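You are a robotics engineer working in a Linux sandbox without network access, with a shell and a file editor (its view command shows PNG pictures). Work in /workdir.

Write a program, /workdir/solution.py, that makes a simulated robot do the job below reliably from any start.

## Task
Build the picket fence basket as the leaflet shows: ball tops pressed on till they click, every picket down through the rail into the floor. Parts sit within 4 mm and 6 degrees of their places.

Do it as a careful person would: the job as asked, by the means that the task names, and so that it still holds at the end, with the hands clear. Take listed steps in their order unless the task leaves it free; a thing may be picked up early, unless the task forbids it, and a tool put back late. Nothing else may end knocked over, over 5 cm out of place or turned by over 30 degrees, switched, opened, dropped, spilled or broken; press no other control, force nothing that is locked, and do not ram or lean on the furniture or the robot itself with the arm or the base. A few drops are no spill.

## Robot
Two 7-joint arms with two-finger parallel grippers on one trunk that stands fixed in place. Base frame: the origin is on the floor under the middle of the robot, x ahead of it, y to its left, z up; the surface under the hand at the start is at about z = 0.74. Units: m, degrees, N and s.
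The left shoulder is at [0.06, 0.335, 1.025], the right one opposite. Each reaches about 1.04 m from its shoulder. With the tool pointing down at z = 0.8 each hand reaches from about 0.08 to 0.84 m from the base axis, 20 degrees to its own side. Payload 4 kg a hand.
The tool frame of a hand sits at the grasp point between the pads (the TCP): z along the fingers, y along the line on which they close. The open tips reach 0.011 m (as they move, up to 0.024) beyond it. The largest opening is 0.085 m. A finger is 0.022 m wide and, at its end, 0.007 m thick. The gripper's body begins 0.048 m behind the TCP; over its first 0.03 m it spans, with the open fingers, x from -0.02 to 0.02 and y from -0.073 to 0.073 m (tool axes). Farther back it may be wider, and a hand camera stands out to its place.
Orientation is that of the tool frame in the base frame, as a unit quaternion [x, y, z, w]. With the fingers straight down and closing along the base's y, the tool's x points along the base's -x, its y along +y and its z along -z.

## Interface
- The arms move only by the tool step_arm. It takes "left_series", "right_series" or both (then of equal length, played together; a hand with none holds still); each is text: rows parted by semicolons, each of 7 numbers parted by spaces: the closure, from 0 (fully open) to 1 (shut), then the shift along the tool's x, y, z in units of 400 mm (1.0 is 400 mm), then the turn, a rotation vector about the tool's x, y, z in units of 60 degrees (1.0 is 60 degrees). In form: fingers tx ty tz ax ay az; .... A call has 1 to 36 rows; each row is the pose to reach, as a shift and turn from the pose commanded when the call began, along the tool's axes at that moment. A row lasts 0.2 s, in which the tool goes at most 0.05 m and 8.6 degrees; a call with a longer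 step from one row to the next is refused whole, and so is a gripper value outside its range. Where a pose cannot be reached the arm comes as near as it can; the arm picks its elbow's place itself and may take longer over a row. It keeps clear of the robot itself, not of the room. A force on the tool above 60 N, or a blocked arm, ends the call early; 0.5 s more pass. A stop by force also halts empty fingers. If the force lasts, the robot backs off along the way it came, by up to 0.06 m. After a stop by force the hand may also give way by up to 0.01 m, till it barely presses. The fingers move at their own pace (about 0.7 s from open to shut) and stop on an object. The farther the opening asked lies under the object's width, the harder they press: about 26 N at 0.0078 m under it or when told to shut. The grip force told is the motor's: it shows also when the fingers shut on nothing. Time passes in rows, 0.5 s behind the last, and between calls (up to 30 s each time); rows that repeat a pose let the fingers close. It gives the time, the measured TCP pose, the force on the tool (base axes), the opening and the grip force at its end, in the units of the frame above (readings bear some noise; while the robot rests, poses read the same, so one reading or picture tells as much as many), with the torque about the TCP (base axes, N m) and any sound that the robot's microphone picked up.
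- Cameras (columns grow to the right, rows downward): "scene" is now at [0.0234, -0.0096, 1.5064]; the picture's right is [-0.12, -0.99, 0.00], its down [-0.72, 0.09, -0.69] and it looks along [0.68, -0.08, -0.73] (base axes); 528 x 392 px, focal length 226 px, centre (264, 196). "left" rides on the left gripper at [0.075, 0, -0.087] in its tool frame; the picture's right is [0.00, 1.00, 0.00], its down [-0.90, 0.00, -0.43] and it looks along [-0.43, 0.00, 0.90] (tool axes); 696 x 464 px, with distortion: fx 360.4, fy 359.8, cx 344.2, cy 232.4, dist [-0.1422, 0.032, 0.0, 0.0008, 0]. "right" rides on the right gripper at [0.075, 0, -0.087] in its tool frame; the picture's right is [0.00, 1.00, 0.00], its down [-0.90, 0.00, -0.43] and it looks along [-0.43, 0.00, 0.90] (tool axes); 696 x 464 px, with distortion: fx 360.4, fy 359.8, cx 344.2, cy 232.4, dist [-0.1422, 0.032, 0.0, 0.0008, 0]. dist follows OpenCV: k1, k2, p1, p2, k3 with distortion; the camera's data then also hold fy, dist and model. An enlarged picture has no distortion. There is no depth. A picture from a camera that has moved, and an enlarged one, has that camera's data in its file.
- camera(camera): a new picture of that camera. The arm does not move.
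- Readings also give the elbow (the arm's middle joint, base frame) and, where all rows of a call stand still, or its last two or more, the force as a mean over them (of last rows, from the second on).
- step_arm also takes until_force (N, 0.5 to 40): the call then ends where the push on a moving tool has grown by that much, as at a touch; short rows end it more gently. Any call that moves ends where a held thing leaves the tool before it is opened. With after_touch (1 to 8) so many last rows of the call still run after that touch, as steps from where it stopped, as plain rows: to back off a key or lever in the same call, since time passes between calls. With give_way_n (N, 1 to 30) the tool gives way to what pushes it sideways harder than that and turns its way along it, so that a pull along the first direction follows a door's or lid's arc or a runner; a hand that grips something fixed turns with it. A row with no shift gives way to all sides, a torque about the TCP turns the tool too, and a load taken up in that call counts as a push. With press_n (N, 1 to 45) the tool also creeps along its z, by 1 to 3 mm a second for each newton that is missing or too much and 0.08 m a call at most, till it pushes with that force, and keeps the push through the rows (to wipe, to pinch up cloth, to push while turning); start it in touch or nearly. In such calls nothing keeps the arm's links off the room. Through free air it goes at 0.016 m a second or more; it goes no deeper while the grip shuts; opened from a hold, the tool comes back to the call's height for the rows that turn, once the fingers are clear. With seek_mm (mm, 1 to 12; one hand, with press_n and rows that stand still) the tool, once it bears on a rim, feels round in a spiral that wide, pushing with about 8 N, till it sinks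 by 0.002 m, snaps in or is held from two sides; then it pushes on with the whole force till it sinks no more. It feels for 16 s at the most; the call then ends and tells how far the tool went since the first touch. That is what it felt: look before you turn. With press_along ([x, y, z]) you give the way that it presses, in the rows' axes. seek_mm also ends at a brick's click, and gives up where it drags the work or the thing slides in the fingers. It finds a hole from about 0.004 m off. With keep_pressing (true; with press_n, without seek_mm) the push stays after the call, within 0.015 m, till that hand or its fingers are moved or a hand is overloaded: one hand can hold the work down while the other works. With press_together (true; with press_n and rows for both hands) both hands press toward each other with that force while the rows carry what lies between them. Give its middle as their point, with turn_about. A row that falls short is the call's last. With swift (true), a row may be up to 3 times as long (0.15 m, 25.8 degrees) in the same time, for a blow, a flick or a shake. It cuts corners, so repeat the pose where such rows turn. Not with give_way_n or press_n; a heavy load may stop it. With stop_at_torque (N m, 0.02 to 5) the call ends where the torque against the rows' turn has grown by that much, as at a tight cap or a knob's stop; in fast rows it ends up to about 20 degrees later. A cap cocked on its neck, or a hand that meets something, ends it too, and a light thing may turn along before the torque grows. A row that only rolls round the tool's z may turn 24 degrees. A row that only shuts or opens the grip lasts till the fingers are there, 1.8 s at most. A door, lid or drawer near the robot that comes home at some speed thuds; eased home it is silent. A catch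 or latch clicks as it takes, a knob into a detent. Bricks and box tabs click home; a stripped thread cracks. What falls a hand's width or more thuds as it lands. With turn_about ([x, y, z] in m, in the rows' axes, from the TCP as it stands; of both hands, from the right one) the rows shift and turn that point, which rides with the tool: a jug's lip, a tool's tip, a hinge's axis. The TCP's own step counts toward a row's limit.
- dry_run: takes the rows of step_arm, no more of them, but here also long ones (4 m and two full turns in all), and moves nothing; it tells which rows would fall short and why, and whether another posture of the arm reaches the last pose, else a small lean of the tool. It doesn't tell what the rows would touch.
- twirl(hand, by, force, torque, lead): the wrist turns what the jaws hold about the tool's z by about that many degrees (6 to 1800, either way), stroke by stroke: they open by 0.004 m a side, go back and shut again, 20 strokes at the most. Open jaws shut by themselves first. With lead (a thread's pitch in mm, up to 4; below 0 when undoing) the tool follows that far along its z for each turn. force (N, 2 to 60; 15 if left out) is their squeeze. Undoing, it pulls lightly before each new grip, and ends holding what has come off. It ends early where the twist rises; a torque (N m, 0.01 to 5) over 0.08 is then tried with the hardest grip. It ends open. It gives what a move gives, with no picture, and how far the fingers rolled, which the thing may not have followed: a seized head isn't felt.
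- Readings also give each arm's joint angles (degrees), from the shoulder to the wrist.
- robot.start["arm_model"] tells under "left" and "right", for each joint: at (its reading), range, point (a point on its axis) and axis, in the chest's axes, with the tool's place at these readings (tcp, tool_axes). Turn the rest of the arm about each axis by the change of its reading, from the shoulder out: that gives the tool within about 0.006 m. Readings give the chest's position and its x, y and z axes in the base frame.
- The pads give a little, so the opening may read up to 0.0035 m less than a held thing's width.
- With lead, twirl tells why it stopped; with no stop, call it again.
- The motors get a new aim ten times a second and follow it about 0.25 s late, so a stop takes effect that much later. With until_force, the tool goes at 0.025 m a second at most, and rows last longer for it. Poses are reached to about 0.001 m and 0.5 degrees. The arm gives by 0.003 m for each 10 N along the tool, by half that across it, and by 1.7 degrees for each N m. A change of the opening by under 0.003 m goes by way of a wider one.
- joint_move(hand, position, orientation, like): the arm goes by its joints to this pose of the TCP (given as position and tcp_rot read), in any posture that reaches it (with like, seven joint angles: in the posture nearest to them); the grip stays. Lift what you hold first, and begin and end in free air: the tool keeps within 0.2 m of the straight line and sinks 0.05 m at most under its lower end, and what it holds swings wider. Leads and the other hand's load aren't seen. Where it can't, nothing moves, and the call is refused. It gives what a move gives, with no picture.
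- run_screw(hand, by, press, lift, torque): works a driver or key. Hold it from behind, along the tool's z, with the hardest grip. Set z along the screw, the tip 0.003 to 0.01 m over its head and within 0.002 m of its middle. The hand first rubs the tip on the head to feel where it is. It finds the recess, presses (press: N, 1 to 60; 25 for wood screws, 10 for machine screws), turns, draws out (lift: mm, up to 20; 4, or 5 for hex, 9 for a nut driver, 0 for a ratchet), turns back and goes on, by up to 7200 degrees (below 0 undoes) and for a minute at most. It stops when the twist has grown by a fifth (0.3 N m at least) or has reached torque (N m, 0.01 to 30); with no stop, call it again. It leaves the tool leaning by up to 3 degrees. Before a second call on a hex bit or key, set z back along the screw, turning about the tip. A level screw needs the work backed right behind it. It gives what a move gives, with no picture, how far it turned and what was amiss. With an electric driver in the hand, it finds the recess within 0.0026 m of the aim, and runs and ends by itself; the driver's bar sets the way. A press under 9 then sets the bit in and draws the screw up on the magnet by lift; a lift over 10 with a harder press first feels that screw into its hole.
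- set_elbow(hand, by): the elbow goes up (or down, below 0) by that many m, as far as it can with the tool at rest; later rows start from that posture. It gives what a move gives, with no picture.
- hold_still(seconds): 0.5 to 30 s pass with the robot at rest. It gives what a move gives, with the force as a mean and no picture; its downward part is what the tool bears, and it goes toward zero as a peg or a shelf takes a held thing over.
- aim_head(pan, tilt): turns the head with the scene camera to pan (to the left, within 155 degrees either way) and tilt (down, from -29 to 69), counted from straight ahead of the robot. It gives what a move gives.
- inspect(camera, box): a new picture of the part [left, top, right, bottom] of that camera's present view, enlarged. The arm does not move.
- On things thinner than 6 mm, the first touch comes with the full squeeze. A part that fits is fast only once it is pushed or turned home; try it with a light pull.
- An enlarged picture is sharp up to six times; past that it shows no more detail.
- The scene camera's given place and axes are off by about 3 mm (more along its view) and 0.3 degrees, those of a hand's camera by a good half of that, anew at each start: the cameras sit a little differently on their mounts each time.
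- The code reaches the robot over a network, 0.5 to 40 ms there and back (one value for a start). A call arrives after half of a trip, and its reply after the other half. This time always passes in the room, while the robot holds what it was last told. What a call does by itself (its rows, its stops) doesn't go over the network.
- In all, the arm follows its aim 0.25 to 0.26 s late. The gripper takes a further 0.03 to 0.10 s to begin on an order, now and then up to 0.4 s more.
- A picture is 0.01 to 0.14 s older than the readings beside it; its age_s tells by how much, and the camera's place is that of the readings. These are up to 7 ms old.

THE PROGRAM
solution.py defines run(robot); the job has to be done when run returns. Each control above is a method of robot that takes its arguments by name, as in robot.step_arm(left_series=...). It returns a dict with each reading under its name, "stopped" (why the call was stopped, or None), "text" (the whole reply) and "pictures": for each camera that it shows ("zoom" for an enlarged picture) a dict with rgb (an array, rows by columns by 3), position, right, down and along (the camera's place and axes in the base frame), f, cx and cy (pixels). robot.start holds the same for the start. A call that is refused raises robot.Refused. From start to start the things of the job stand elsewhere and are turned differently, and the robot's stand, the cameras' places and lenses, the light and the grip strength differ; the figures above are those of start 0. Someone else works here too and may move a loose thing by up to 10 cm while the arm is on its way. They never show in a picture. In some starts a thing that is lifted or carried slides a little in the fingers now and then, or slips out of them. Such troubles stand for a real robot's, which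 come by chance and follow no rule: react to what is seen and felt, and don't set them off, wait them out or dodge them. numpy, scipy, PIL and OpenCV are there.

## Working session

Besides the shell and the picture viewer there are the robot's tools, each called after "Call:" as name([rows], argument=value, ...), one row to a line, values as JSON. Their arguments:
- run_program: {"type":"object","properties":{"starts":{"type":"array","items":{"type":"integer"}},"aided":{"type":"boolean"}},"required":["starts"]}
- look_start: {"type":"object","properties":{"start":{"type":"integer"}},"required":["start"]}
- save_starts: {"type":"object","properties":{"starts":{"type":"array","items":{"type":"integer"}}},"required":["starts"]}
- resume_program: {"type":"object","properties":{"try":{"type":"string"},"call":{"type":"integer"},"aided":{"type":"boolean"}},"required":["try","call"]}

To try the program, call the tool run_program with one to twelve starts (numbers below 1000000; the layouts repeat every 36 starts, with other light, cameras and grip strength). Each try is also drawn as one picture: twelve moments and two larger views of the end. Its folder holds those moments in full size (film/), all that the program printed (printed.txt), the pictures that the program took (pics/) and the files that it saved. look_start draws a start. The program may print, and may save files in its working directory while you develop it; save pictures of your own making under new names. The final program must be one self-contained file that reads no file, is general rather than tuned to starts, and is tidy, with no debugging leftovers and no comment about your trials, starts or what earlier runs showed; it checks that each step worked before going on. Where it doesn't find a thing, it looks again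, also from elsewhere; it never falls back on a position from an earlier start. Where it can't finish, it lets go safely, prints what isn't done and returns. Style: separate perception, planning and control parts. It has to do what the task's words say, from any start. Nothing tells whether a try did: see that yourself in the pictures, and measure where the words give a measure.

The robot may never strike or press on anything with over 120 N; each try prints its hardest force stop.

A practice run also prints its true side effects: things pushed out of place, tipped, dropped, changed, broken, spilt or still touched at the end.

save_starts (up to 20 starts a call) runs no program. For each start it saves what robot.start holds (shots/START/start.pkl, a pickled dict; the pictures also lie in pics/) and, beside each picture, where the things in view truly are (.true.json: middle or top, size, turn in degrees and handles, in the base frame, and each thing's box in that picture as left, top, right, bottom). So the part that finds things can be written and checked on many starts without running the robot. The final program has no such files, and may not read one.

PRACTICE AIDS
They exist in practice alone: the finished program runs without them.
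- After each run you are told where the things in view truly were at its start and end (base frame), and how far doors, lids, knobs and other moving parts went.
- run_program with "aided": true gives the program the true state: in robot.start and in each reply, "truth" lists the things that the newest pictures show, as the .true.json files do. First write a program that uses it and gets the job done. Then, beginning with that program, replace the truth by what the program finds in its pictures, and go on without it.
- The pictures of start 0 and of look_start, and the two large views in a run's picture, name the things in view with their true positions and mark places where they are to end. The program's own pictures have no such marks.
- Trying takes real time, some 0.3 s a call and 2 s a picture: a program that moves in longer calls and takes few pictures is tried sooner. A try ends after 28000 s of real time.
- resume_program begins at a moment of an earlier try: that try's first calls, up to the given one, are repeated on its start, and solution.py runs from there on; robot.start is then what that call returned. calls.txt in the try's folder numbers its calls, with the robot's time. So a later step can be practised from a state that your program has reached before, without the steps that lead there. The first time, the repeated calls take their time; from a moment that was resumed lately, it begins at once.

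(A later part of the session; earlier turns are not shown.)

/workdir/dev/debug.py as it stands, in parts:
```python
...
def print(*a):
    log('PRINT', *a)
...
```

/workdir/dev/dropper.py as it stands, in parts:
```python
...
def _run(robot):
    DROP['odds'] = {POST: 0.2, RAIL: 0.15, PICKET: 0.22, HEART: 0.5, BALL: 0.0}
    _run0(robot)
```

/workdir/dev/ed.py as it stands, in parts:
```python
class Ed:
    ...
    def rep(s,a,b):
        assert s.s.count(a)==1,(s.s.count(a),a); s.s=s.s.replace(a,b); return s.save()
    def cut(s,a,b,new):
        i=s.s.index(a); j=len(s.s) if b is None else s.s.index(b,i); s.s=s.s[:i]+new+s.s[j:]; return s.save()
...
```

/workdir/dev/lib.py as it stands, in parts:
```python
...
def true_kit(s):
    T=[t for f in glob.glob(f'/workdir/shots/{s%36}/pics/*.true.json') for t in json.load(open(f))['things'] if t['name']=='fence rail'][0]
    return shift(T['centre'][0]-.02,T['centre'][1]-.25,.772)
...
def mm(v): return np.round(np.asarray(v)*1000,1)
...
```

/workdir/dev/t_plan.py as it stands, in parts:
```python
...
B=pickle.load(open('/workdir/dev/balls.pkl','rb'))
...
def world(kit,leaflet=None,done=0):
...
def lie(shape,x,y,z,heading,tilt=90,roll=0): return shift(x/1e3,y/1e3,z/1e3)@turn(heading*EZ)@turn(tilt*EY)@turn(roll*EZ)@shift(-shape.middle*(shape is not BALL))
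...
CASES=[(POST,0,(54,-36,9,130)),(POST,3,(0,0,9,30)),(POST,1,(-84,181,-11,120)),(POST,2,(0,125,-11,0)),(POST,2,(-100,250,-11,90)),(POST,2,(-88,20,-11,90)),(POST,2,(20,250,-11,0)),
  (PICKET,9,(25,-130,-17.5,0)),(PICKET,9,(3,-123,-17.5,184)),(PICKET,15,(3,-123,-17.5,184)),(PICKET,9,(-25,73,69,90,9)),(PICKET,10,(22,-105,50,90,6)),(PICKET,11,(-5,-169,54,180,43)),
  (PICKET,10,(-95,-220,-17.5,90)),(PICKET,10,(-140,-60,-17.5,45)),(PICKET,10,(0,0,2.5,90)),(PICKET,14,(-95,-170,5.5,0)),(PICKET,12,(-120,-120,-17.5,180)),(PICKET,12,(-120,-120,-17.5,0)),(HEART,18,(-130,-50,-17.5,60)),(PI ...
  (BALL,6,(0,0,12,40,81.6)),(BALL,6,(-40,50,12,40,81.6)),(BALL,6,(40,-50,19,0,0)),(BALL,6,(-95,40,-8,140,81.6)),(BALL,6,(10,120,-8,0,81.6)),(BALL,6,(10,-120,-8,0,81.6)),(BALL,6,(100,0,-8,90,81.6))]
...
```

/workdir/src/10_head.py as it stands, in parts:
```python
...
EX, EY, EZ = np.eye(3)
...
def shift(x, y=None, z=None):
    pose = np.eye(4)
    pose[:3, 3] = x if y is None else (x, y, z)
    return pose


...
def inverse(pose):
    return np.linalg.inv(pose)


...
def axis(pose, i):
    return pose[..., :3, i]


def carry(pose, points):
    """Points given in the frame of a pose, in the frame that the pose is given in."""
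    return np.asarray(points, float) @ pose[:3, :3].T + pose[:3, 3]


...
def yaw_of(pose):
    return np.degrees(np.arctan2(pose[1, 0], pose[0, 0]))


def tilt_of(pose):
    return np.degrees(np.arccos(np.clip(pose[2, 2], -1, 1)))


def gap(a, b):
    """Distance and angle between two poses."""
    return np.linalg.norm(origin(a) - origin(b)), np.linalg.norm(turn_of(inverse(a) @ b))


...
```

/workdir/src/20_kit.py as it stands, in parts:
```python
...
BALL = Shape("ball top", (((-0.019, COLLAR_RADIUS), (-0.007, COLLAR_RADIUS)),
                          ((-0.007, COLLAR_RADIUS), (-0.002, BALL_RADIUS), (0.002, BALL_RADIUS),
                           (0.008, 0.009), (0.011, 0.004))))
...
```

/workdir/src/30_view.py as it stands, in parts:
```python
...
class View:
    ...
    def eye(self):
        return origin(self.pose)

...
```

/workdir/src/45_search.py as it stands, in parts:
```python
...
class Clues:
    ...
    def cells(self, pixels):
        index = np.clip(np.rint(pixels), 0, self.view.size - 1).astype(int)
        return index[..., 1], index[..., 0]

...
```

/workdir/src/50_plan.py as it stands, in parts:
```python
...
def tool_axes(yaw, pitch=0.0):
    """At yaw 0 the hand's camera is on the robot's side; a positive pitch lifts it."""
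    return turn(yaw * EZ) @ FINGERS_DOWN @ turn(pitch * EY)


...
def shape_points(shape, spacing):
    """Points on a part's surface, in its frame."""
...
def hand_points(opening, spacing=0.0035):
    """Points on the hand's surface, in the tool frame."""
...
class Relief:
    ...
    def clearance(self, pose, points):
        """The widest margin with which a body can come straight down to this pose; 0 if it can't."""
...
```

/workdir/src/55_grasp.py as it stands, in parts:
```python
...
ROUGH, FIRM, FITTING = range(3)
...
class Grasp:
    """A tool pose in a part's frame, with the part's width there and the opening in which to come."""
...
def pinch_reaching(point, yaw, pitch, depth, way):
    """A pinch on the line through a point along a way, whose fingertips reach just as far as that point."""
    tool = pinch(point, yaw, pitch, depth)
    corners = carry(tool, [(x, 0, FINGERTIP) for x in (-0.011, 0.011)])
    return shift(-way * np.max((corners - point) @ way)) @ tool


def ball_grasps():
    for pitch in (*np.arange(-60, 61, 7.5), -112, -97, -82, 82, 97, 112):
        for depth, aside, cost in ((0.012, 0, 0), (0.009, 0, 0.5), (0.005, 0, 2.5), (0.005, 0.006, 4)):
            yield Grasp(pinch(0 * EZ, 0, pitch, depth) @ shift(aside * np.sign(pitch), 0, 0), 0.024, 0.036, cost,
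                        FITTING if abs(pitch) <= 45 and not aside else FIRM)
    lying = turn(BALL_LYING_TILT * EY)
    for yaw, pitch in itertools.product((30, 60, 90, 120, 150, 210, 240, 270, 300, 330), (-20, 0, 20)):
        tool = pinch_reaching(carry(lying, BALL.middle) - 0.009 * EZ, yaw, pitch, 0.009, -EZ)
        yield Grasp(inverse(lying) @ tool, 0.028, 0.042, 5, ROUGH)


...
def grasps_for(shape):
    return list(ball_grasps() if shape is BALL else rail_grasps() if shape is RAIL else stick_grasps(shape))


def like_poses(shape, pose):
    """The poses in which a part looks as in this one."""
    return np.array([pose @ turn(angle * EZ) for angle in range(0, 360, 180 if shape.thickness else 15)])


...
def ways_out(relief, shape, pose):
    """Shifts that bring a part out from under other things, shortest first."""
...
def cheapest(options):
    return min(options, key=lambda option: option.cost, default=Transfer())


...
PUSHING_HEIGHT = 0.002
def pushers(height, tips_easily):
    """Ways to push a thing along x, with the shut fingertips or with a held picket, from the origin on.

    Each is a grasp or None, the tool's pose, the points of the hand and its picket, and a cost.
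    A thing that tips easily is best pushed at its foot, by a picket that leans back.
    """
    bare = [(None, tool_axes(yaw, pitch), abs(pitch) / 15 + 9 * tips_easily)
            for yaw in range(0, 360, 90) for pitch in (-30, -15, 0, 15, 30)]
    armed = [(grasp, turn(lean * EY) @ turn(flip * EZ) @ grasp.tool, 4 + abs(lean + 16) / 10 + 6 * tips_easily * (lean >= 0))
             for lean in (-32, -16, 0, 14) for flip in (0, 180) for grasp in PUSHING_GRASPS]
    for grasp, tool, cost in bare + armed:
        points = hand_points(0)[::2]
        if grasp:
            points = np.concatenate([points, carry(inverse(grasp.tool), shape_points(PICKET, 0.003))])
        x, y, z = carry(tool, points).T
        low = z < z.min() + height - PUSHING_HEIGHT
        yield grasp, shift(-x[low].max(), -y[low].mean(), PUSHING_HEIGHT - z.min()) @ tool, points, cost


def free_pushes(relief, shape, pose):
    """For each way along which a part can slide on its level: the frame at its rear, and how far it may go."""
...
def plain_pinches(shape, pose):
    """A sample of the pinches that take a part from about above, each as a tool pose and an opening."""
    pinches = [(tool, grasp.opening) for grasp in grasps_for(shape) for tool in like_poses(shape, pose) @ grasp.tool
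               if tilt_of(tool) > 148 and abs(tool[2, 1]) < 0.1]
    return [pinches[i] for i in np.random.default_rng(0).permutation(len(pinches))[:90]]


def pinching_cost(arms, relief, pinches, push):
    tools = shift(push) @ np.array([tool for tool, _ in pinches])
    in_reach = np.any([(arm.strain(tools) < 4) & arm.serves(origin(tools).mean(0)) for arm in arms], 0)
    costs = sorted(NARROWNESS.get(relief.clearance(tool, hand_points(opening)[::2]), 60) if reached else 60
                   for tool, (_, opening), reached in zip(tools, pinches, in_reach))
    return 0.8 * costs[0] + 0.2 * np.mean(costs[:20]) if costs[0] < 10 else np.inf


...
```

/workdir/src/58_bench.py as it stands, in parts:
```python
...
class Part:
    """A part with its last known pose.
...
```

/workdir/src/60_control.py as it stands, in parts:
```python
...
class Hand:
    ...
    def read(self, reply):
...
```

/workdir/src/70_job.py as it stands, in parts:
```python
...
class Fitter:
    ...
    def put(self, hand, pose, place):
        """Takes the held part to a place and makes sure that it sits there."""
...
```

```bash
cd /workdir; cat dev/lib.py dev/build.sh dev/sum.sh dev/ed.py dev/lint.py; cat > dev/t_why.py <<'EOF'
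import sys
a=sys.argv[1:]; sys.argv=sys.argv[:1]
__name__='x'
exec(open('/workdir/dev/t_plan.py').read())
for k in map(int,a):
    shape,done,aa=CASES[k]
    job=world(true_kit(13),B[13][0],done); b=job.bench
    if shape is BALL: b.parts.append(Part(BALL,np.eye(4)))
    pose=b.kit@lie(shape,*aa)
    part=min([p for p in b.parts if p.shape is shape and not p.fitted],key=lambda p:gap(p.pose,pose)[0]); part.put(pose)
    relief=b.relief(part); print('==',k,aa)
    picks=job.planner.picks(part,relief,part.pose); print('picks',len(picks),[round(cheapest(v).cost,1) for v in picks.values()][:10])
    pin=plain_pinches(shape,pose); print('pinches',len(pin))
    for rear,lengths in free_pushes(relief,shape,pose):
        pushes=lengths[:,None]*axis(rear,0)
        ends=[pinching_cost(job.mover.arms,relief,pin,p) for p in pushes]
        tools=list(pushers(np.ptp(carry(pose, shape_points(shape, 0.003))[:, 2]), tilt_of(pose) < 20))
        ok=[len(list(itertools.takewhile(bool,(relief.clearance(shift(p)@rear@t,pts) for p in (0*EX,*pushes))))) for g,t,pts,c in tools]
        print(round(yaw_of(rear)),mm(lengths[-1]),np.round(ends,0),max(ok))
EOF
cd dev; python t_why.py 5 25 23 24
```

```text
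import glob,sys
sys.path.insert(0,'/workdir/dev')
for _f in sorted(glob.glob('/workdir/src/*.py')): exec(compile(open(_f).read(),_f,'exec'))
from u import load,shots,ortho
import pickle,json,time
np.set_printoptions(suppress=True,linewidth=200,precision=3)
def true_kit(s):
    T=[t for f in glob.glob(f'/workdir/shots/{s%36}/pics/*.true.json') for t in json.load(open(f))['things'] if t['name']=='fence rail'][0]
    return shift(T['centre'][0]-.02,T['centre'][1]-.25,.772)
def tile(ims,n,f='/workdir/dev/a.png'):
    H=max(i.shape[0] for i in ims);W=max(i.shape[1] for i in ims);o=[]
    for i in ims:
        c=np.zeros((H,W,3),'u1');c[:i.shape[0],:i.shape[1]]=i;o.append(c)
    while len(o)%n:o.append(o[0]*0)
    cv2.imwrite(f,np.vstack([np.hstack(o[i:i+n]) for i in range(0,len(o),n)]))
def runpics(run):
    "call number -> picture file"
    calls=[int(l.split()[0]) for l in open(run+'/calls.txt') if l.split()[-1] in('camera','inspect')]
    fs=sorted([f for f in glob.glob(run+'/pics/*.png') if '/000_' not in f],key=lambda f:int(f.split('/')[-1].split('_')[0]))
    return dict(zip(calls,fs))
def draw(v,pts,col=(0,255,0),im=None):
    if im is None: im=np.clip(v.rgb[:,:,::-1],0,255).astype('u1').copy()
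    for u in v.project(pts):
        if abs(u).max()<5000: cv2.circle(im,(int(u[0]*16),int(u[1]*16)),14,col,-1,cv2.LINE_AA,4)
    return im
def mm(v): return np.round(np.asarray(v)*1000,1)
SH={s.name:s for s in (POST,BALL,PICKET,HEART,RAIL)}
def truth_near(d,shape,c):
    return min(d['truth'],key=lambda t: np.linalg.norm(t['centre']-c)+(0 if shape.name.split()[-1] in t['name'] else 1))

def log(*a): pass

def describe(plan):
    if not np.isfinite(plan.cost): return 'NO WAY'
    if plan.stroke: return '%s %.1f PUSH %s %s with %s lean %.0f' % (plan.part, plan.cost, plan.stroke.side, mm(plan.stroke.push), plan.picket, 180 - tilt_of(plan.stroke.start))
    T = plan.transfer
    return '%s %.1f %s%s -> %s step %d tilt %.0f; %.1f+%.1f lean %.0f %.0f g %s way %s' % (plan.part, plan.cost, T.pick.side, ' HANDOVER' * (T.offer is not None), mm(origin(plan.place.pose)[:2]), plan.place.step, tilt_of(plan.place.pose), T.pick.cost, T.put.cost, 180 - tilt_of(T.pick.tool), 180 - tilt_of(T.put.tool), mm(carry(T.pick.grasp.tool, FINGERTIP * EZ)), mm(T.pick.way_out) if T.pick.way_out.any() else 0)
#!/bin/bash
# usage: build.sh [extra files...]
cd /workdir; cat src/*.py "$@" > solution.py; python -c "import ast;ast.parse(open('solution.py').read())" && wc -l solution.py
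#!/bin/bash
# short summary of runs: sum.sh 012
for d in /workdir/runs/$1_start*; do echo "## $(basename $d)"; grep -h "${2:-PUT\|Error\|Setback\|REPOST\|leant\|REFUSED\|PRINT\|pushed\|stroke\|out of reach\|left the}" $d/log.txt | cut -c1-${3:-150}; done
class Ed:
    def __init__(s,f): s.f='/workdir/src/'+f; s.s=open(s.f).read()
    def rep(s,a,b):
        assert s.s.count(a)==1,(s.s.count(a),a); s.s=s.s.replace(a,b); return s.save()
    def cut(s,a,b,new):
        i=s.s.index(a); j=len(s.s) if b is None else s.s.index(b,i); s.s=s.s[:i]+new+s.s[j:]; return s.save()
    def save(s): open(s.f,'w').write(s.s); return s
import ast,builtins,glob,re,sys
src=''.join(open(f).read() for f in sorted(glob.glob('/workdir/src/*.py'))) if len(sys.argv)<2 else open(sys.argv[1]).read()
t=ast.parse(src); stored=set(dir(builtins)); loaded=set(); attrs=set(); defs=[]
for n in ast.walk(t):
    if isinstance(n,ast.Name): (loaded if isinstance(n.ctx,ast.Load) else stored).add(n.id)
    if isinstance(n,ast.arg): stored.add(n.arg)
    if isinstance(n,(ast.FunctionDef,ast.ClassDef)): stored.add(n.name); defs.append(n.name)
    if isinstance(n,ast.alias): stored.add(n.asname or n.name)
    if isinstance(n,ast.ExceptHandler): stored.add(n.name)
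    if isinstance(n,ast.Attribute): attrs.add(n.attr)
print('undefined',loaded-stored); print('unused',[d for d in stored-set(dir(builtins)) if d and d not in loaded|attrs and not d.startswith('_')])
print('long',[(i+1,len(l)) for i,l in enumerate(src.split('\n')) if len(l)>120 and 'log(' not in l])
== 5 (-88, 20, -11, 90)
picks 0 []
pinches 80
90 190.0 [inf inf inf inf inf inf inf  1.  3.  4.  1.  1.  1.  1.  4.  4.  5.  5.  5.] 0
98 190.0 [inf inf inf inf inf inf inf  2. inf  5.  6.  2.  5.  8. inf inf inf inf inf] 0
-90 190.0 [inf inf inf inf inf inf inf inf inf inf  6.  6.  6.  9.  9. inf  8. inf inf] 0
-98 190.0 [inf inf inf inf inf inf inf inf inf inf  9.  6.  2.  3.  5. 10.  8. inf inf] 0
180 100.0 [inf  4.  0.  0.  0.  0.  0.  0.  0.  0.] 0
== 25 (-95, 40, -8, 140, 81.6)
picks 0 []
pinches 90
112 100.0 [inf inf 11.  7.  5.  4.  3.  6.  8. 10.] 0
120 100.0 [inf 13.  7.  6.  4.  2.  1.  2.  9. 11.] 0
128 160.0 [inf  9.  6.  5.  4.  3.  1.  1.  1.  1.  0.  1.  1.  6.  5.  4.] 0
135 140.0 [inf  8.  6.  4.  2.  1.  0.  0.  0.  0.  0.  0.  0.  0.] 0
142 120.0 [inf  7.  6.  4.  1.  0.  0.  0.  0.  0.  0.  0.] 0
150 110.0 [14.  6.  5.  4.  1.  0.  0.  0.  0.  0.  0.] 0
158 100.0 [14.  6.  5.  4.  0.  0.  0.  0.  0.  0.] 0
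165 100.0 [14.  6.  5.  3.  0.  0.  0.  0.  0.  0.] 0
172 100.0 [13.  6.  5.  3.  0.  0.  0.  0.  0.  0.] 0
180 100.0 [13.  6.  5.  3.  0.  0.  0.  0.  0.  0.] 0
-173 100.0 [13.  6.  5.  3.  0.  0.  0.  0.  0.  0.] 0
-165 100.0 [14.  6.  5.  3.  0.  0.  0.  0.  0.  0.] 0
-158 100.0 [14.  6.  5.  4.  0.  0.  0.  0.  0.  0.] 0
-150 110.0 [14.  6.  5.  4.  1.  0.  0.  0.  0.  0.  0.] 0
-142 120.0 [inf  8.  6.  4.  3.  0.  0.  0.  0.  0.  0.  0.] 0
-135 140.0 [inf  9.  6.  5.  4.  1.  0.  0.  0.  0.  0.  0.  0.  0.] 0
-128 160.0 [inf  9.  6.  6.  5.  4.  1.  0.  0.  0.  0.  0.  0.  0.  0.  0.] 0
-120 190.0 [inf 13.  9.  6.  5.  5.  4.  3.  1.  0.  0.  0.  0.  0.  0.  0.  0.  0.  1.] 0
-112 180.0 [inf inf 12.  8.  6.  6.  5.  4.  4.  3.  1.  0.  0.  0.  0.  1.  4.  7.] 0
== 23 (-40, 50, 12, 40, 81.6)
picks 0 []
pinches 90
0 110.0 [inf inf inf inf inf inf inf inf inf inf inf] 0
7 110.0 [inf inf inf inf inf inf inf inf inf inf inf] 0
15 90.0 [inf inf inf inf inf inf inf inf inf] 0
23 90.0 [inf inf inf inf inf inf inf inf inf] 0
30 90.0 [inf inf inf inf inf inf inf inf inf] 0
38 70.0 [inf inf inf inf inf inf inf] 0
45 60.0 [inf inf inf inf inf inf] 0
53 50.0 [inf inf inf inf inf] 0
60 50.0 [inf inf inf inf inf] 0
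68 50.0 [inf inf inf inf inf] 0
75 40.0 [inf inf inf inf] 0
82 40.0 [inf inf inf inf] 0
90 30.0 [inf inf inf] 0
98 30.0 [inf inf inf] 0
105 20.0 [inf inf] 1
112 20.0 [inf inf] 1
120 20.0 [inf inf] 1
128 20.0 [inf inf] 2
135 20.0 [inf inf] 2
142 20.0 [inf inf] 2
150 30.0 [inf inf inf] 2
158 20.0 [inf inf] 2
165 20.0 [inf inf] 3
172 20.0 [inf inf] 3
180 20.0 [inf inf] 3
-173 20.0 [inf inf] 3
-165 20.0 [inf inf] 3
-158 20.0 [inf inf] 3
-150 30.0 [inf inf inf] 3
-142 30.0 [inf inf inf] 2
-135 30.0 [inf inf inf] 2
-128 40.0 [inf inf inf inf] 2
-120 50.0 [inf inf inf inf inf] 2
-112 70.0 [inf inf inf inf inf inf inf] 1
-105 100.0 [inf inf inf inf inf inf inf inf inf inf] 1
-98 110.0 [inf inf inf inf inf inf inf inf inf inf inf] 0
-90 120.0 [inf inf inf inf inf inf inf inf inf inf inf inf] 0
-83 140.0 [inf inf inf inf inf inf inf inf inf inf inf inf inf inf] 0
-75 140.0 [inf inf inf inf inf inf inf inf inf inf inf inf inf inf] 0
-67 150.0 [inf inf inf inf inf inf inf inf inf inf inf inf inf inf inf] 0
-60 160.0 [inf inf inf inf inf 14. inf inf inf inf inf inf inf inf inf inf] 0
-53 150.0 [inf inf inf inf inf 13. inf inf inf inf inf inf inf inf inf] 0
-45 150.0 [inf inf inf inf inf inf 13. inf inf inf inf inf inf inf inf] 0
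-38 140.0 [inf inf inf inf inf inf 14. inf inf inf inf inf inf inf] 0
-30 130.0 [inf inf inf inf inf inf inf inf inf inf inf inf inf] 0
-22 120.0 [inf inf inf inf inf inf inf inf inf inf inf inf] 0
-15 110.0 [inf inf inf inf inf inf inf inf inf inf inf] 0
-8 110.0 [inf inf inf inf inf inf inf inf inf inf inf] 0
== 24 (40, -50, 19, 0, 0)
picks 0 []
pinches 90
0 30.0 [inf inf inf] 3
7 30.0 [inf inf inf] 3
15 30.0 [inf inf inf] 3
23 30.0 [inf inf inf] 3
30 30.0 [inf inf inf] 3
38 30.0 [inf inf inf] 2
45 40.0 [inf inf inf inf] 2
53 40.0 [inf inf inf inf] 2
60 60.0 [inf inf inf inf inf inf] 2
68 70.0 [inf inf inf inf inf inf inf] 2
75 110.0 [inf inf inf inf inf inf inf inf inf inf inf] 2
82 110.0 [inf inf inf inf inf inf inf inf inf inf inf] 1
90 140.0 [inf inf inf inf inf inf inf inf inf inf inf inf inf inf] 0
98 140.0 [inf inf inf inf inf inf inf inf inf inf inf inf inf inf] 0
105 140.0 [inf inf inf inf 14. 14. inf inf inf inf inf inf inf inf] 0
112 150.0 [inf inf inf inf 14. inf inf inf inf inf inf inf inf inf inf] 0
120 160.0 [inf inf inf inf 11. 10. inf inf inf inf inf inf inf inf inf inf] 0
128 150.0 [inf inf inf inf 13.  9. 11. inf inf inf inf inf inf inf inf] 0
135 150.0 [inf inf inf inf inf 13.  7. 11. inf inf inf inf inf inf inf] 0
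142 130.0 [inf inf inf inf inf inf  9.  9. inf inf inf inf inf] 0
150 120.0 [inf inf inf inf inf inf inf 14. inf inf inf inf] 0
158 110.0 [inf inf inf inf inf inf inf inf inf inf inf] 0
165 110.0 [inf inf inf inf inf inf inf inf inf inf inf] 0
172 110.0 [inf inf inf inf inf inf inf inf inf inf inf] 0
180 110.0 [inf inf inf inf inf inf inf inf inf inf inf] 0
-173 110.0 [inf inf inf inf inf inf inf inf inf inf inf] 0
-165 90.0 [inf inf inf inf inf inf inf inf inf] 0
-158 90.0 [inf inf inf inf inf inf inf inf inf] 0
-150 80.0 [inf inf inf inf inf inf inf inf] 0
-142 70.0 [inf inf inf inf inf inf inf] 0
-135 60.0 [inf inf inf inf inf inf] 0
-128 50.0 [inf inf inf inf inf] 0
-120 50.0 [inf inf inf inf inf] 0
-112 40.0 [inf inf inf inf] 0
-105 40.0 [inf inf inf inf] 0
-98 40.0 [inf inf inf inf] 0
-90 40.0 [inf inf inf inf] 0
-83 30.0 [inf inf inf] 1
-75 20.0 [inf inf] 2
-67 20.0 [inf inf] 2
-60 20.0 [inf inf] 2
-53 20.0 [inf inf] 2
-45 20.0 [inf inf] 2
-38 20.0 [inf inf] 2
-30 30.0 [inf inf inf] 3
-22 30.0 [inf inf inf] 3
-15 30.0 [inf inf inf] 3
-8 30.0 [inf inf inf] 3
```

```bash
cd /workdir/dev; python - <<'EOF'
from ed import Ed
e=Ed('55_grasp.py')
e.rep('''    for yaw, pitch in itertools.product((30, 60, 90, 120, 150, 210, 240, 270, 300, 330), (-20, 0, 20)):
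        tool = pinch_reaching(carry(lying, BALL.middle) - 0.009 * EZ, yaw, pitch, 0.009, -EZ)
        yield Grasp(inverse(lying) @ tool, 0.028, 0.042, 5, ROUGH)
''','''    for yaw, (pitch, aside) in itertools.product((30, 60, 90, 120, 150, 210, 240, 270, 300, 330),
                                                 ((-25, -0.005), (-20, 0), (0, 0), (20, 0), (25, 0.005))):
        tool = pinch_reaching(carry(lying, BALL.middle) - 0.009 * EZ, yaw, pitch, 0.009, -EZ)
        tool = shift(aside * axis(tool_axes(yaw), 0)) @ tool
        yield Grasp(inverse(lying) @ tool, 0.028, 0.042, 5 + 3 * bool(aside), ROUGH)
''')
e.rep('''        yield grasp, shift(-x[low].max(), -y[low].mean(), PUSHING_HEIGHT - z.min()) @ tool, points, cost
''','''        for aside in (0, -0.006, 0.006):
            start = shift(-x[low].max(), aside - y[low].mean(), PUSHING_HEIGHT - z.min()) @ tool
            yield grasp, start, points, cost + 3 * bool(aside)
''')
EOF
cat > t_x.py <<'EOF'
exec(open('/workdir/dev/lib.py').read())
for p in (-25,25):
    t=tool_axes(0,p); print(p, axis(t,2), axis(tool_axes(0),0))
EOF
python t_x.py; time python t_plan.py 5 25 26 27 28
```

```text
-25 [ 0.423  0.    -0.906] [-1.  0.  0.]
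25 [-0.423  0.    -0.906] [-1.  0.  0.]
== 5 post 2 (-88, 20, -11, 90)
    post 21.5 PUSH left [ 0. 80.  0.] with None lean 0
    post 10.8 left -> [-184.  -100.2] step 0 tilt 90; 2.2+1.0 lean 0 0 g [ 0.   7.5 84. ] way 0
    post 5.0 left HANDOVER -> [-64. -88.] step 2 tilt 0; 1.0+0.1 lean 0 8 g [ 0.   7.5 27. ] way 0
   24s
== 25 ball top 6 (-95, 40, -8, 140, 81.6)
    NO WAY
== 26 ball top 6 (10, 120, -8, 0, 81.6)
    ball top 27.4 left -> [  0. 250.] step 0 tilt 82; 9.2+5.0 lean 10 5 g [ 5.2  3.1 -4.8] way 0
    ball top 13.0 left -> [64. 88.] step 4 tilt 0; 4.6+6.5 lean 37 45 g [-3.5  0.  -3.5] way 0
== 27 ball top 6 (10, -120, -8, 0, 81.6)
    ball top 26.3 PUSH right [-190.    0.    0.] with pink picket lean 22
    ball top 15.3 right -> [-155.  -50.] step 0 tilt 82; 0.8+0.8 lean 0 0 g [-8.9  0.  -1.3] way 0
    ball top 12.7 right -> [64. 88.] step 4 tilt 0; 4.9+6.0 lean 37 45 g [-3.5  0.  -3.5] way 0
   21s
== 28 ball top 6 (100, 0, -8, 90, 81.6)
    ball top 25.0 left -> [-155.  -50.] step 0 tilt 82; 6.4+5.5 lean 10 5 g [ 5.2 -3.1 -4.8] way 0
    ball top 12.1 right -> [64. 88.] step 4 tilt 0; 5.6+5.0 lean 44 38 g [-3.  0. -4.] way 0
real	1m8.434s
user	1m16.308s
sys	0m0.935s
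```

```bash
cd /workdir/dev; grep -n "aside" ../src/55_grasp.py; python - <<'EOF'
from ed import Ed
e=Ed('55_grasp.py')
e.rep("((-25, -0.005), (-20, 0), (0, 0), (20, 0), (25, 0.005))","((-25, 0.005), (-20, 0), (0, 0), (20, 0), (25, -0.005))")
EOF
time python t_plan.py 25 26 28
```

```text
35:        for depth, aside, cost in ((0.012, 0, 0), (0.009, 0, 0.5), (0.005, 0, 2.5), (0.005, 0.006, 4)):
36:            yield Grasp(pinch(0 * EZ, 0, pitch, depth) @ shift(aside * np.sign(pitch), 0, 0), 0.024, 0.036, cost,
37:                        FITTING if abs(pitch) <= 45 and not aside else FIRM)
39:    for yaw, (pitch, aside) in itertools.product((30, 60, 90, 120, 150, 210, 240, 270, 300, 330),
42:        tool = shift(aside * axis(tool_axes(yaw), 0)) @ tool
43:        yield Grasp(inverse(lying) @ tool, 0.028, 0.042, 5 + 3 * bool(aside), ROUGH)
257:        for aside in (0, -0.006, 0.006):
258:            start = shift(-x[low].max(), aside - y[low].mean(), PUSHING_HEIGHT - z.min()) @ tool
259:            yield grasp, start, points, cost + 3 * bool(aside)
== 25 ball top 6 (-95, 40, -8, 140, 81.6)
    NO WAY
== 26 ball top 6 (10, 120, -8, 0, 81.6)
    ball top 27.4 left -> [  0. 250.] step 0 tilt 82; 9.2+5.0 lean 10 5 g [ 5.2  3.1 -4.8] way 0
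    ball top 13.0 left -> [64. 88.] step 4 tilt 0; 4.6+6.5 lean 37 45 g [-3.5  0.  -3.5] way 0
== 28 ball top 6 (100, 0, -8, 90, 81.6)
    ball top 25.0 left -> [-155.  -50.] step 0 tilt 82; 6.4+5.5 lean 10 5 g [ 5.2 -3.1 -4.8] way 0
    ball top 12.1 right -> [64. 88.] step 4 tilt 0; 5.6+5.0 lean 44 38 g [-3.  0. -4.] way 0
real	0m25.003s
user	0m27.362s
sys	0m0.463s
```

```bash
cd /workdir/dev; cat > t_x.py <<'EOF'
import sys
sys.argv=sys.argv[:1]
__name__='x'
exec(open('/workdir/dev/t_plan.py').read())
shape,done,aa=CASES[25]
job=world(true_kit(13),B[13][0],done); b=job.bench
b.parts.append(Part(BALL,np.eye(4)))
pose=b.kit@lie(shape,*aa); part=b.parts[-1]; part.put(pose)
relief=b.relief(part)
print('ways',ways_out(relief,shape,pose)[:3])
for g in grasps_for(BALL):
    if g.grade!=ROUGH: continue
    for t in like_poses(BALL,pose)@g.tool:
        if tilt_of(t)>120 and abs(t[2,1])<0.1:
            pts=hand_points(g.opening); loc=carry(inverse(b.kit)@t,pts); d=relief.grown[0][relief.cells(loc)]-loc[:,2]
            if abs(t[1,1])>0.9: print(round(yaw_of(t)),round(180-tilt_of(t)),(d>0).sum(),mm(loc[d>0].min(0)) if (d>0).any() else '',mm(loc[d>0].max(0)) if (d>0).any() else '')
EOF
python t_x.py
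```

```text
ways [array([-0.011, -0.011,  0.003]), array([-0.011,  0.011,  0.003]), array([-0.015,  0.   ,  0.003])]
-10 25 1712 [-79.4 -37.8 -17.6] [52.5 99.6 76.7]
-10 20 1400 [-79.5 -36.4 -15.7] [-35.5 101.2  77.2]
-10 0 661 [-79.4  10.1 -17.6] [-61.6 101.3  72.4]
-10 20 50 [-79.4  55.8 -11.1] [-73.9  69.8   1.8]
-10 25 8 [-79.5  60.1  -8.3] [-78.5  67.7  -4.7]
20 25 1798 [-79.5 -17.  -17.6] [ 48.2 101.2  90.5]
20 20 1455 [-79.5 -22.1 -17.6] [ 35.3 100.8 101. ]
20 0 688 [-78.9 -28.5 -17.6] [-13.8  79.3  89.2]
20 20 227 [-79.  -26.2 -13.3] [-69.7  22.3  71.1]
20 25 45 [-79.2   6.1  -9.6] [-74.1  20.7   3.2]
170 25 8 [-79.5  60.1  -8.3] [-78.5  67.7  -4.7]
170 20 50 [-79.4  55.8 -11.1] [-73.9  69.8   1.8]
170 0 782 [-79.4   9.8 -17.6] [-50.5 101.3  89.4]
170 20 1400 [-79.5 -36.4 -15.7] [-35.5 101.2  77.2]
170 25 1703 [-79.4 -37.8 -17.6] [-24.7  99.6  76.7]
-160 25 45 [-79.2   6.1  -9.6] [-74.1  20.7   3.2]
-160 20 227 [-79.  -26.2 -13.3] [-69.7  22.3  71.1]
-160 0 820 [-78.9 -28.5 -17.6] [-47.1  75.1  89.4]
-160 20 1319 [-79.5 -22.1 -17.6] [ -7.4 100.8 100.4]
-160 25 1606 [-79.5 -17.  -17.6] [  7.3 101.2  90.2]
```

```bash
cd /workdir/dev; python - <<'EOF'
from ed import Ed
e=Ed('55_grasp.py')
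e.cut("    for yaw, (pitch, aside) in itertools.product((30, 60","        tool = pinch_reaching(carry(lying",'''    open_pinches = itertools.product((*range(30, 180, 30), *range(210, 360, 30)), ((-20, 0), (0, 0), (20, 0)))
    beside_a_wall = itertools.product(range(0, 360, 15), ((-25, 0.0065), (25, -0.0065)))
    for yaw, (pitch, aside) in (*open_pinches, *beside_a_wall):
''')
EOF
time python t_plan.py 25 26 28; cat t_f0.py t_f1.py
```

```text
== 25 ball top 6 (-95, 40, -8, 140, 81.6)
    ball top 46.1 left -> [-155.  -50.] step 0 tilt 82; 24.3+9.0 lean 25 25 g [ 4.6  1.9 -2.7] way [-10.6 -10.6   3. ]
    ball top 12.1 right -> [64. 88.] step 4 tilt 0; 5.6+5.0 lean 44 38 g [-3.  0. -4.] way 0
== 26 ball top 6 (10, 120, -8, 0, 81.6)
    ball top 27.4 left -> [  0. 250.] step 0 tilt 82; 9.2+5.0 lean 10 5 g [ 5.2  3.1 -4.8] way 0
    ball top 13.0 left -> [64. 88.] step 4 tilt 0; 4.6+6.5 lean 37 45 g [-3.5  0.  -3.5] way 0
== 28 ball top 6 (100, 0, -8, 90, 81.6)
    ball top 25.0 left -> [-155.  -50.] step 0 tilt 82; 6.4+5.5 lean 10 5 g [ 5.2 -3.1 -4.8] way 0
    ball top 12.1 right -> [64. 88.] step 4 tilt 0; 5.6+5.0 lean 44 38 g [-3.  0. -4.] way 0
exec(open('/workdir/dev/lib.py').read())
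def fells(pat):
    for f in sorted(glob.glob(f'/workdir/runs/{pat}/*_fell.pkl')):
        run=f.rsplit('/',1)[0]; R=runpics(run); sh,t=pickle.load(open(f,'rb'))
        yield f[14:],[(c,View(load(R[n]),*st['cams'][c]),st) for n,c,st in sh],t
if __name__=='__main__':
    ims=[]
    for name,sh,t in list(fells(sys.argv[1]))[int(sys.argv[2]):int(sys.argv[3])]:
        print(name,len(sh),t)
        for i in (0,3,4,7):
            if i<len(sh):
                v=sh[i][1]; im=np.clip(v.rgb[:,:,::-1],0,255).astype('u1').copy(); u=v.project(np.array(t['centre'])); cv2.circle(im,u.astype(int),5,(0,255,0),1); ims.append(cv2.resize(im,(390,260),interpolation=cv2.INTER_AREA))
    tile(ims,4)
import sys; sys.path.insert(0,'/workdir/dev')
from t_f0 import *
ims=[]; prev=defaultdict(list)
for name,sh,t in fells(sys.argv[1]):
    t0=time.time(); st=sh[0][2]; shape=SH[st['shape']]; colour=st['colour'] or ('wood' if shape is POST else 'white')
    parts=[(SH[n],p) for n,p,col,f in st['parts'] if n in SH]+prev[name.split('/')[0]]
    for c,v,st in sh:
        v.screened_by(np.concatenate([carry(p,shape_points(s,0.004)) for s,p in parts]+[carry(st['kit'],tray_points(0.004))]+[carry(h[0],hand_points(round(h[1],3))) for h in st['hands'].values()]))
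    C=[Clues(sh[i][1],known_outline(st['kit'],parts,sh[i][1].eye),colour) for i in (3,4,6,8) if i<len(sh)]
    t1=time.time()
    F=search_part(C,shape,origin(st['kit'])[2]); t2=time.time()
    print(name,colour,t['tilt'],[len(c.edges) for c in C],'%.1f %.1f s'%(t1-t0,t2-t1),['%.2f:%.0f'%(v,1000*np.linalg.norm(carry(p,shape.middle)-t['centre'])) for v,p in F])
    if not F: continue
    Z=[sh[i][1] for i in (5,7,9) if i<len(sh)]
    p,share=measure_part(Z,shape,F[0][1]); prev[name.split('/')[0]].append((shape,p))
    z=carry(p,shape_points(shape,0.002))[:,2]
    print('     ',mm(carry(F[0][1],shape.middle)-t['centre']),round(tilt_of(F[0][1]),1),'->',mm(carry(p,shape.middle)-t['centre']),round(tilt_of(p),1),'share %.2f'%share,mm([z.min(),z.max()]),t['foot_top_z'],'slant %.1f'%np.degrees(np.arcsin(p[2,1])),'%.1fs'%(time.time()-t2))
    v=C[1].view; im=np.clip(v.rgb[:,:,::-1],0,255).astype('u1').copy(); cv2.polylines(im,list(C[1].edges.astype('i4')),False,(0,0,255))
    ims.append(cv2.resize(im,(390,260),interpolation=cv2.INTER_AREA))
    v=Z[0]; ims.append(cv2.resize(draw(v,carry(p,silhouette(shape,carry(inverse(p),v.eye))[:,0])),(390,260),interpolation=cv2.INTER_AREA))
tile(ims,4)
real	0m32.638s
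user	0m35.457s
sys	0m0.689s
```

```bash
cd /workdir; sed -i 's/{POST: 0.2, RAIL: 0.15, PICKET: 0.22, HEART: 0.5, BALL: 0.0}/{POST: 0.2, RAIL: 0.2, PICKET: 0.15, HEART: 0.3, BALL: 0.2}/' dev/dropper.py; dev/build.sh dev/debug.py dev/dropper.py dev/collect.py; python dev/lint.py
```

```text
2575 solution.py
undefined {'mm', 'log', 'describe'}
unused ['run']
long [(227, 123), (572, 123), (666, 121), (702, 126), (714, 121), (1196, 122), (1274, 125), (1379, 125), (1405, 126), (1533, 123), (1590, 121), (1602, 125), (1611, 125), (1888, 124), (2068, 124), (2076, 122), (2080, 126)]
```

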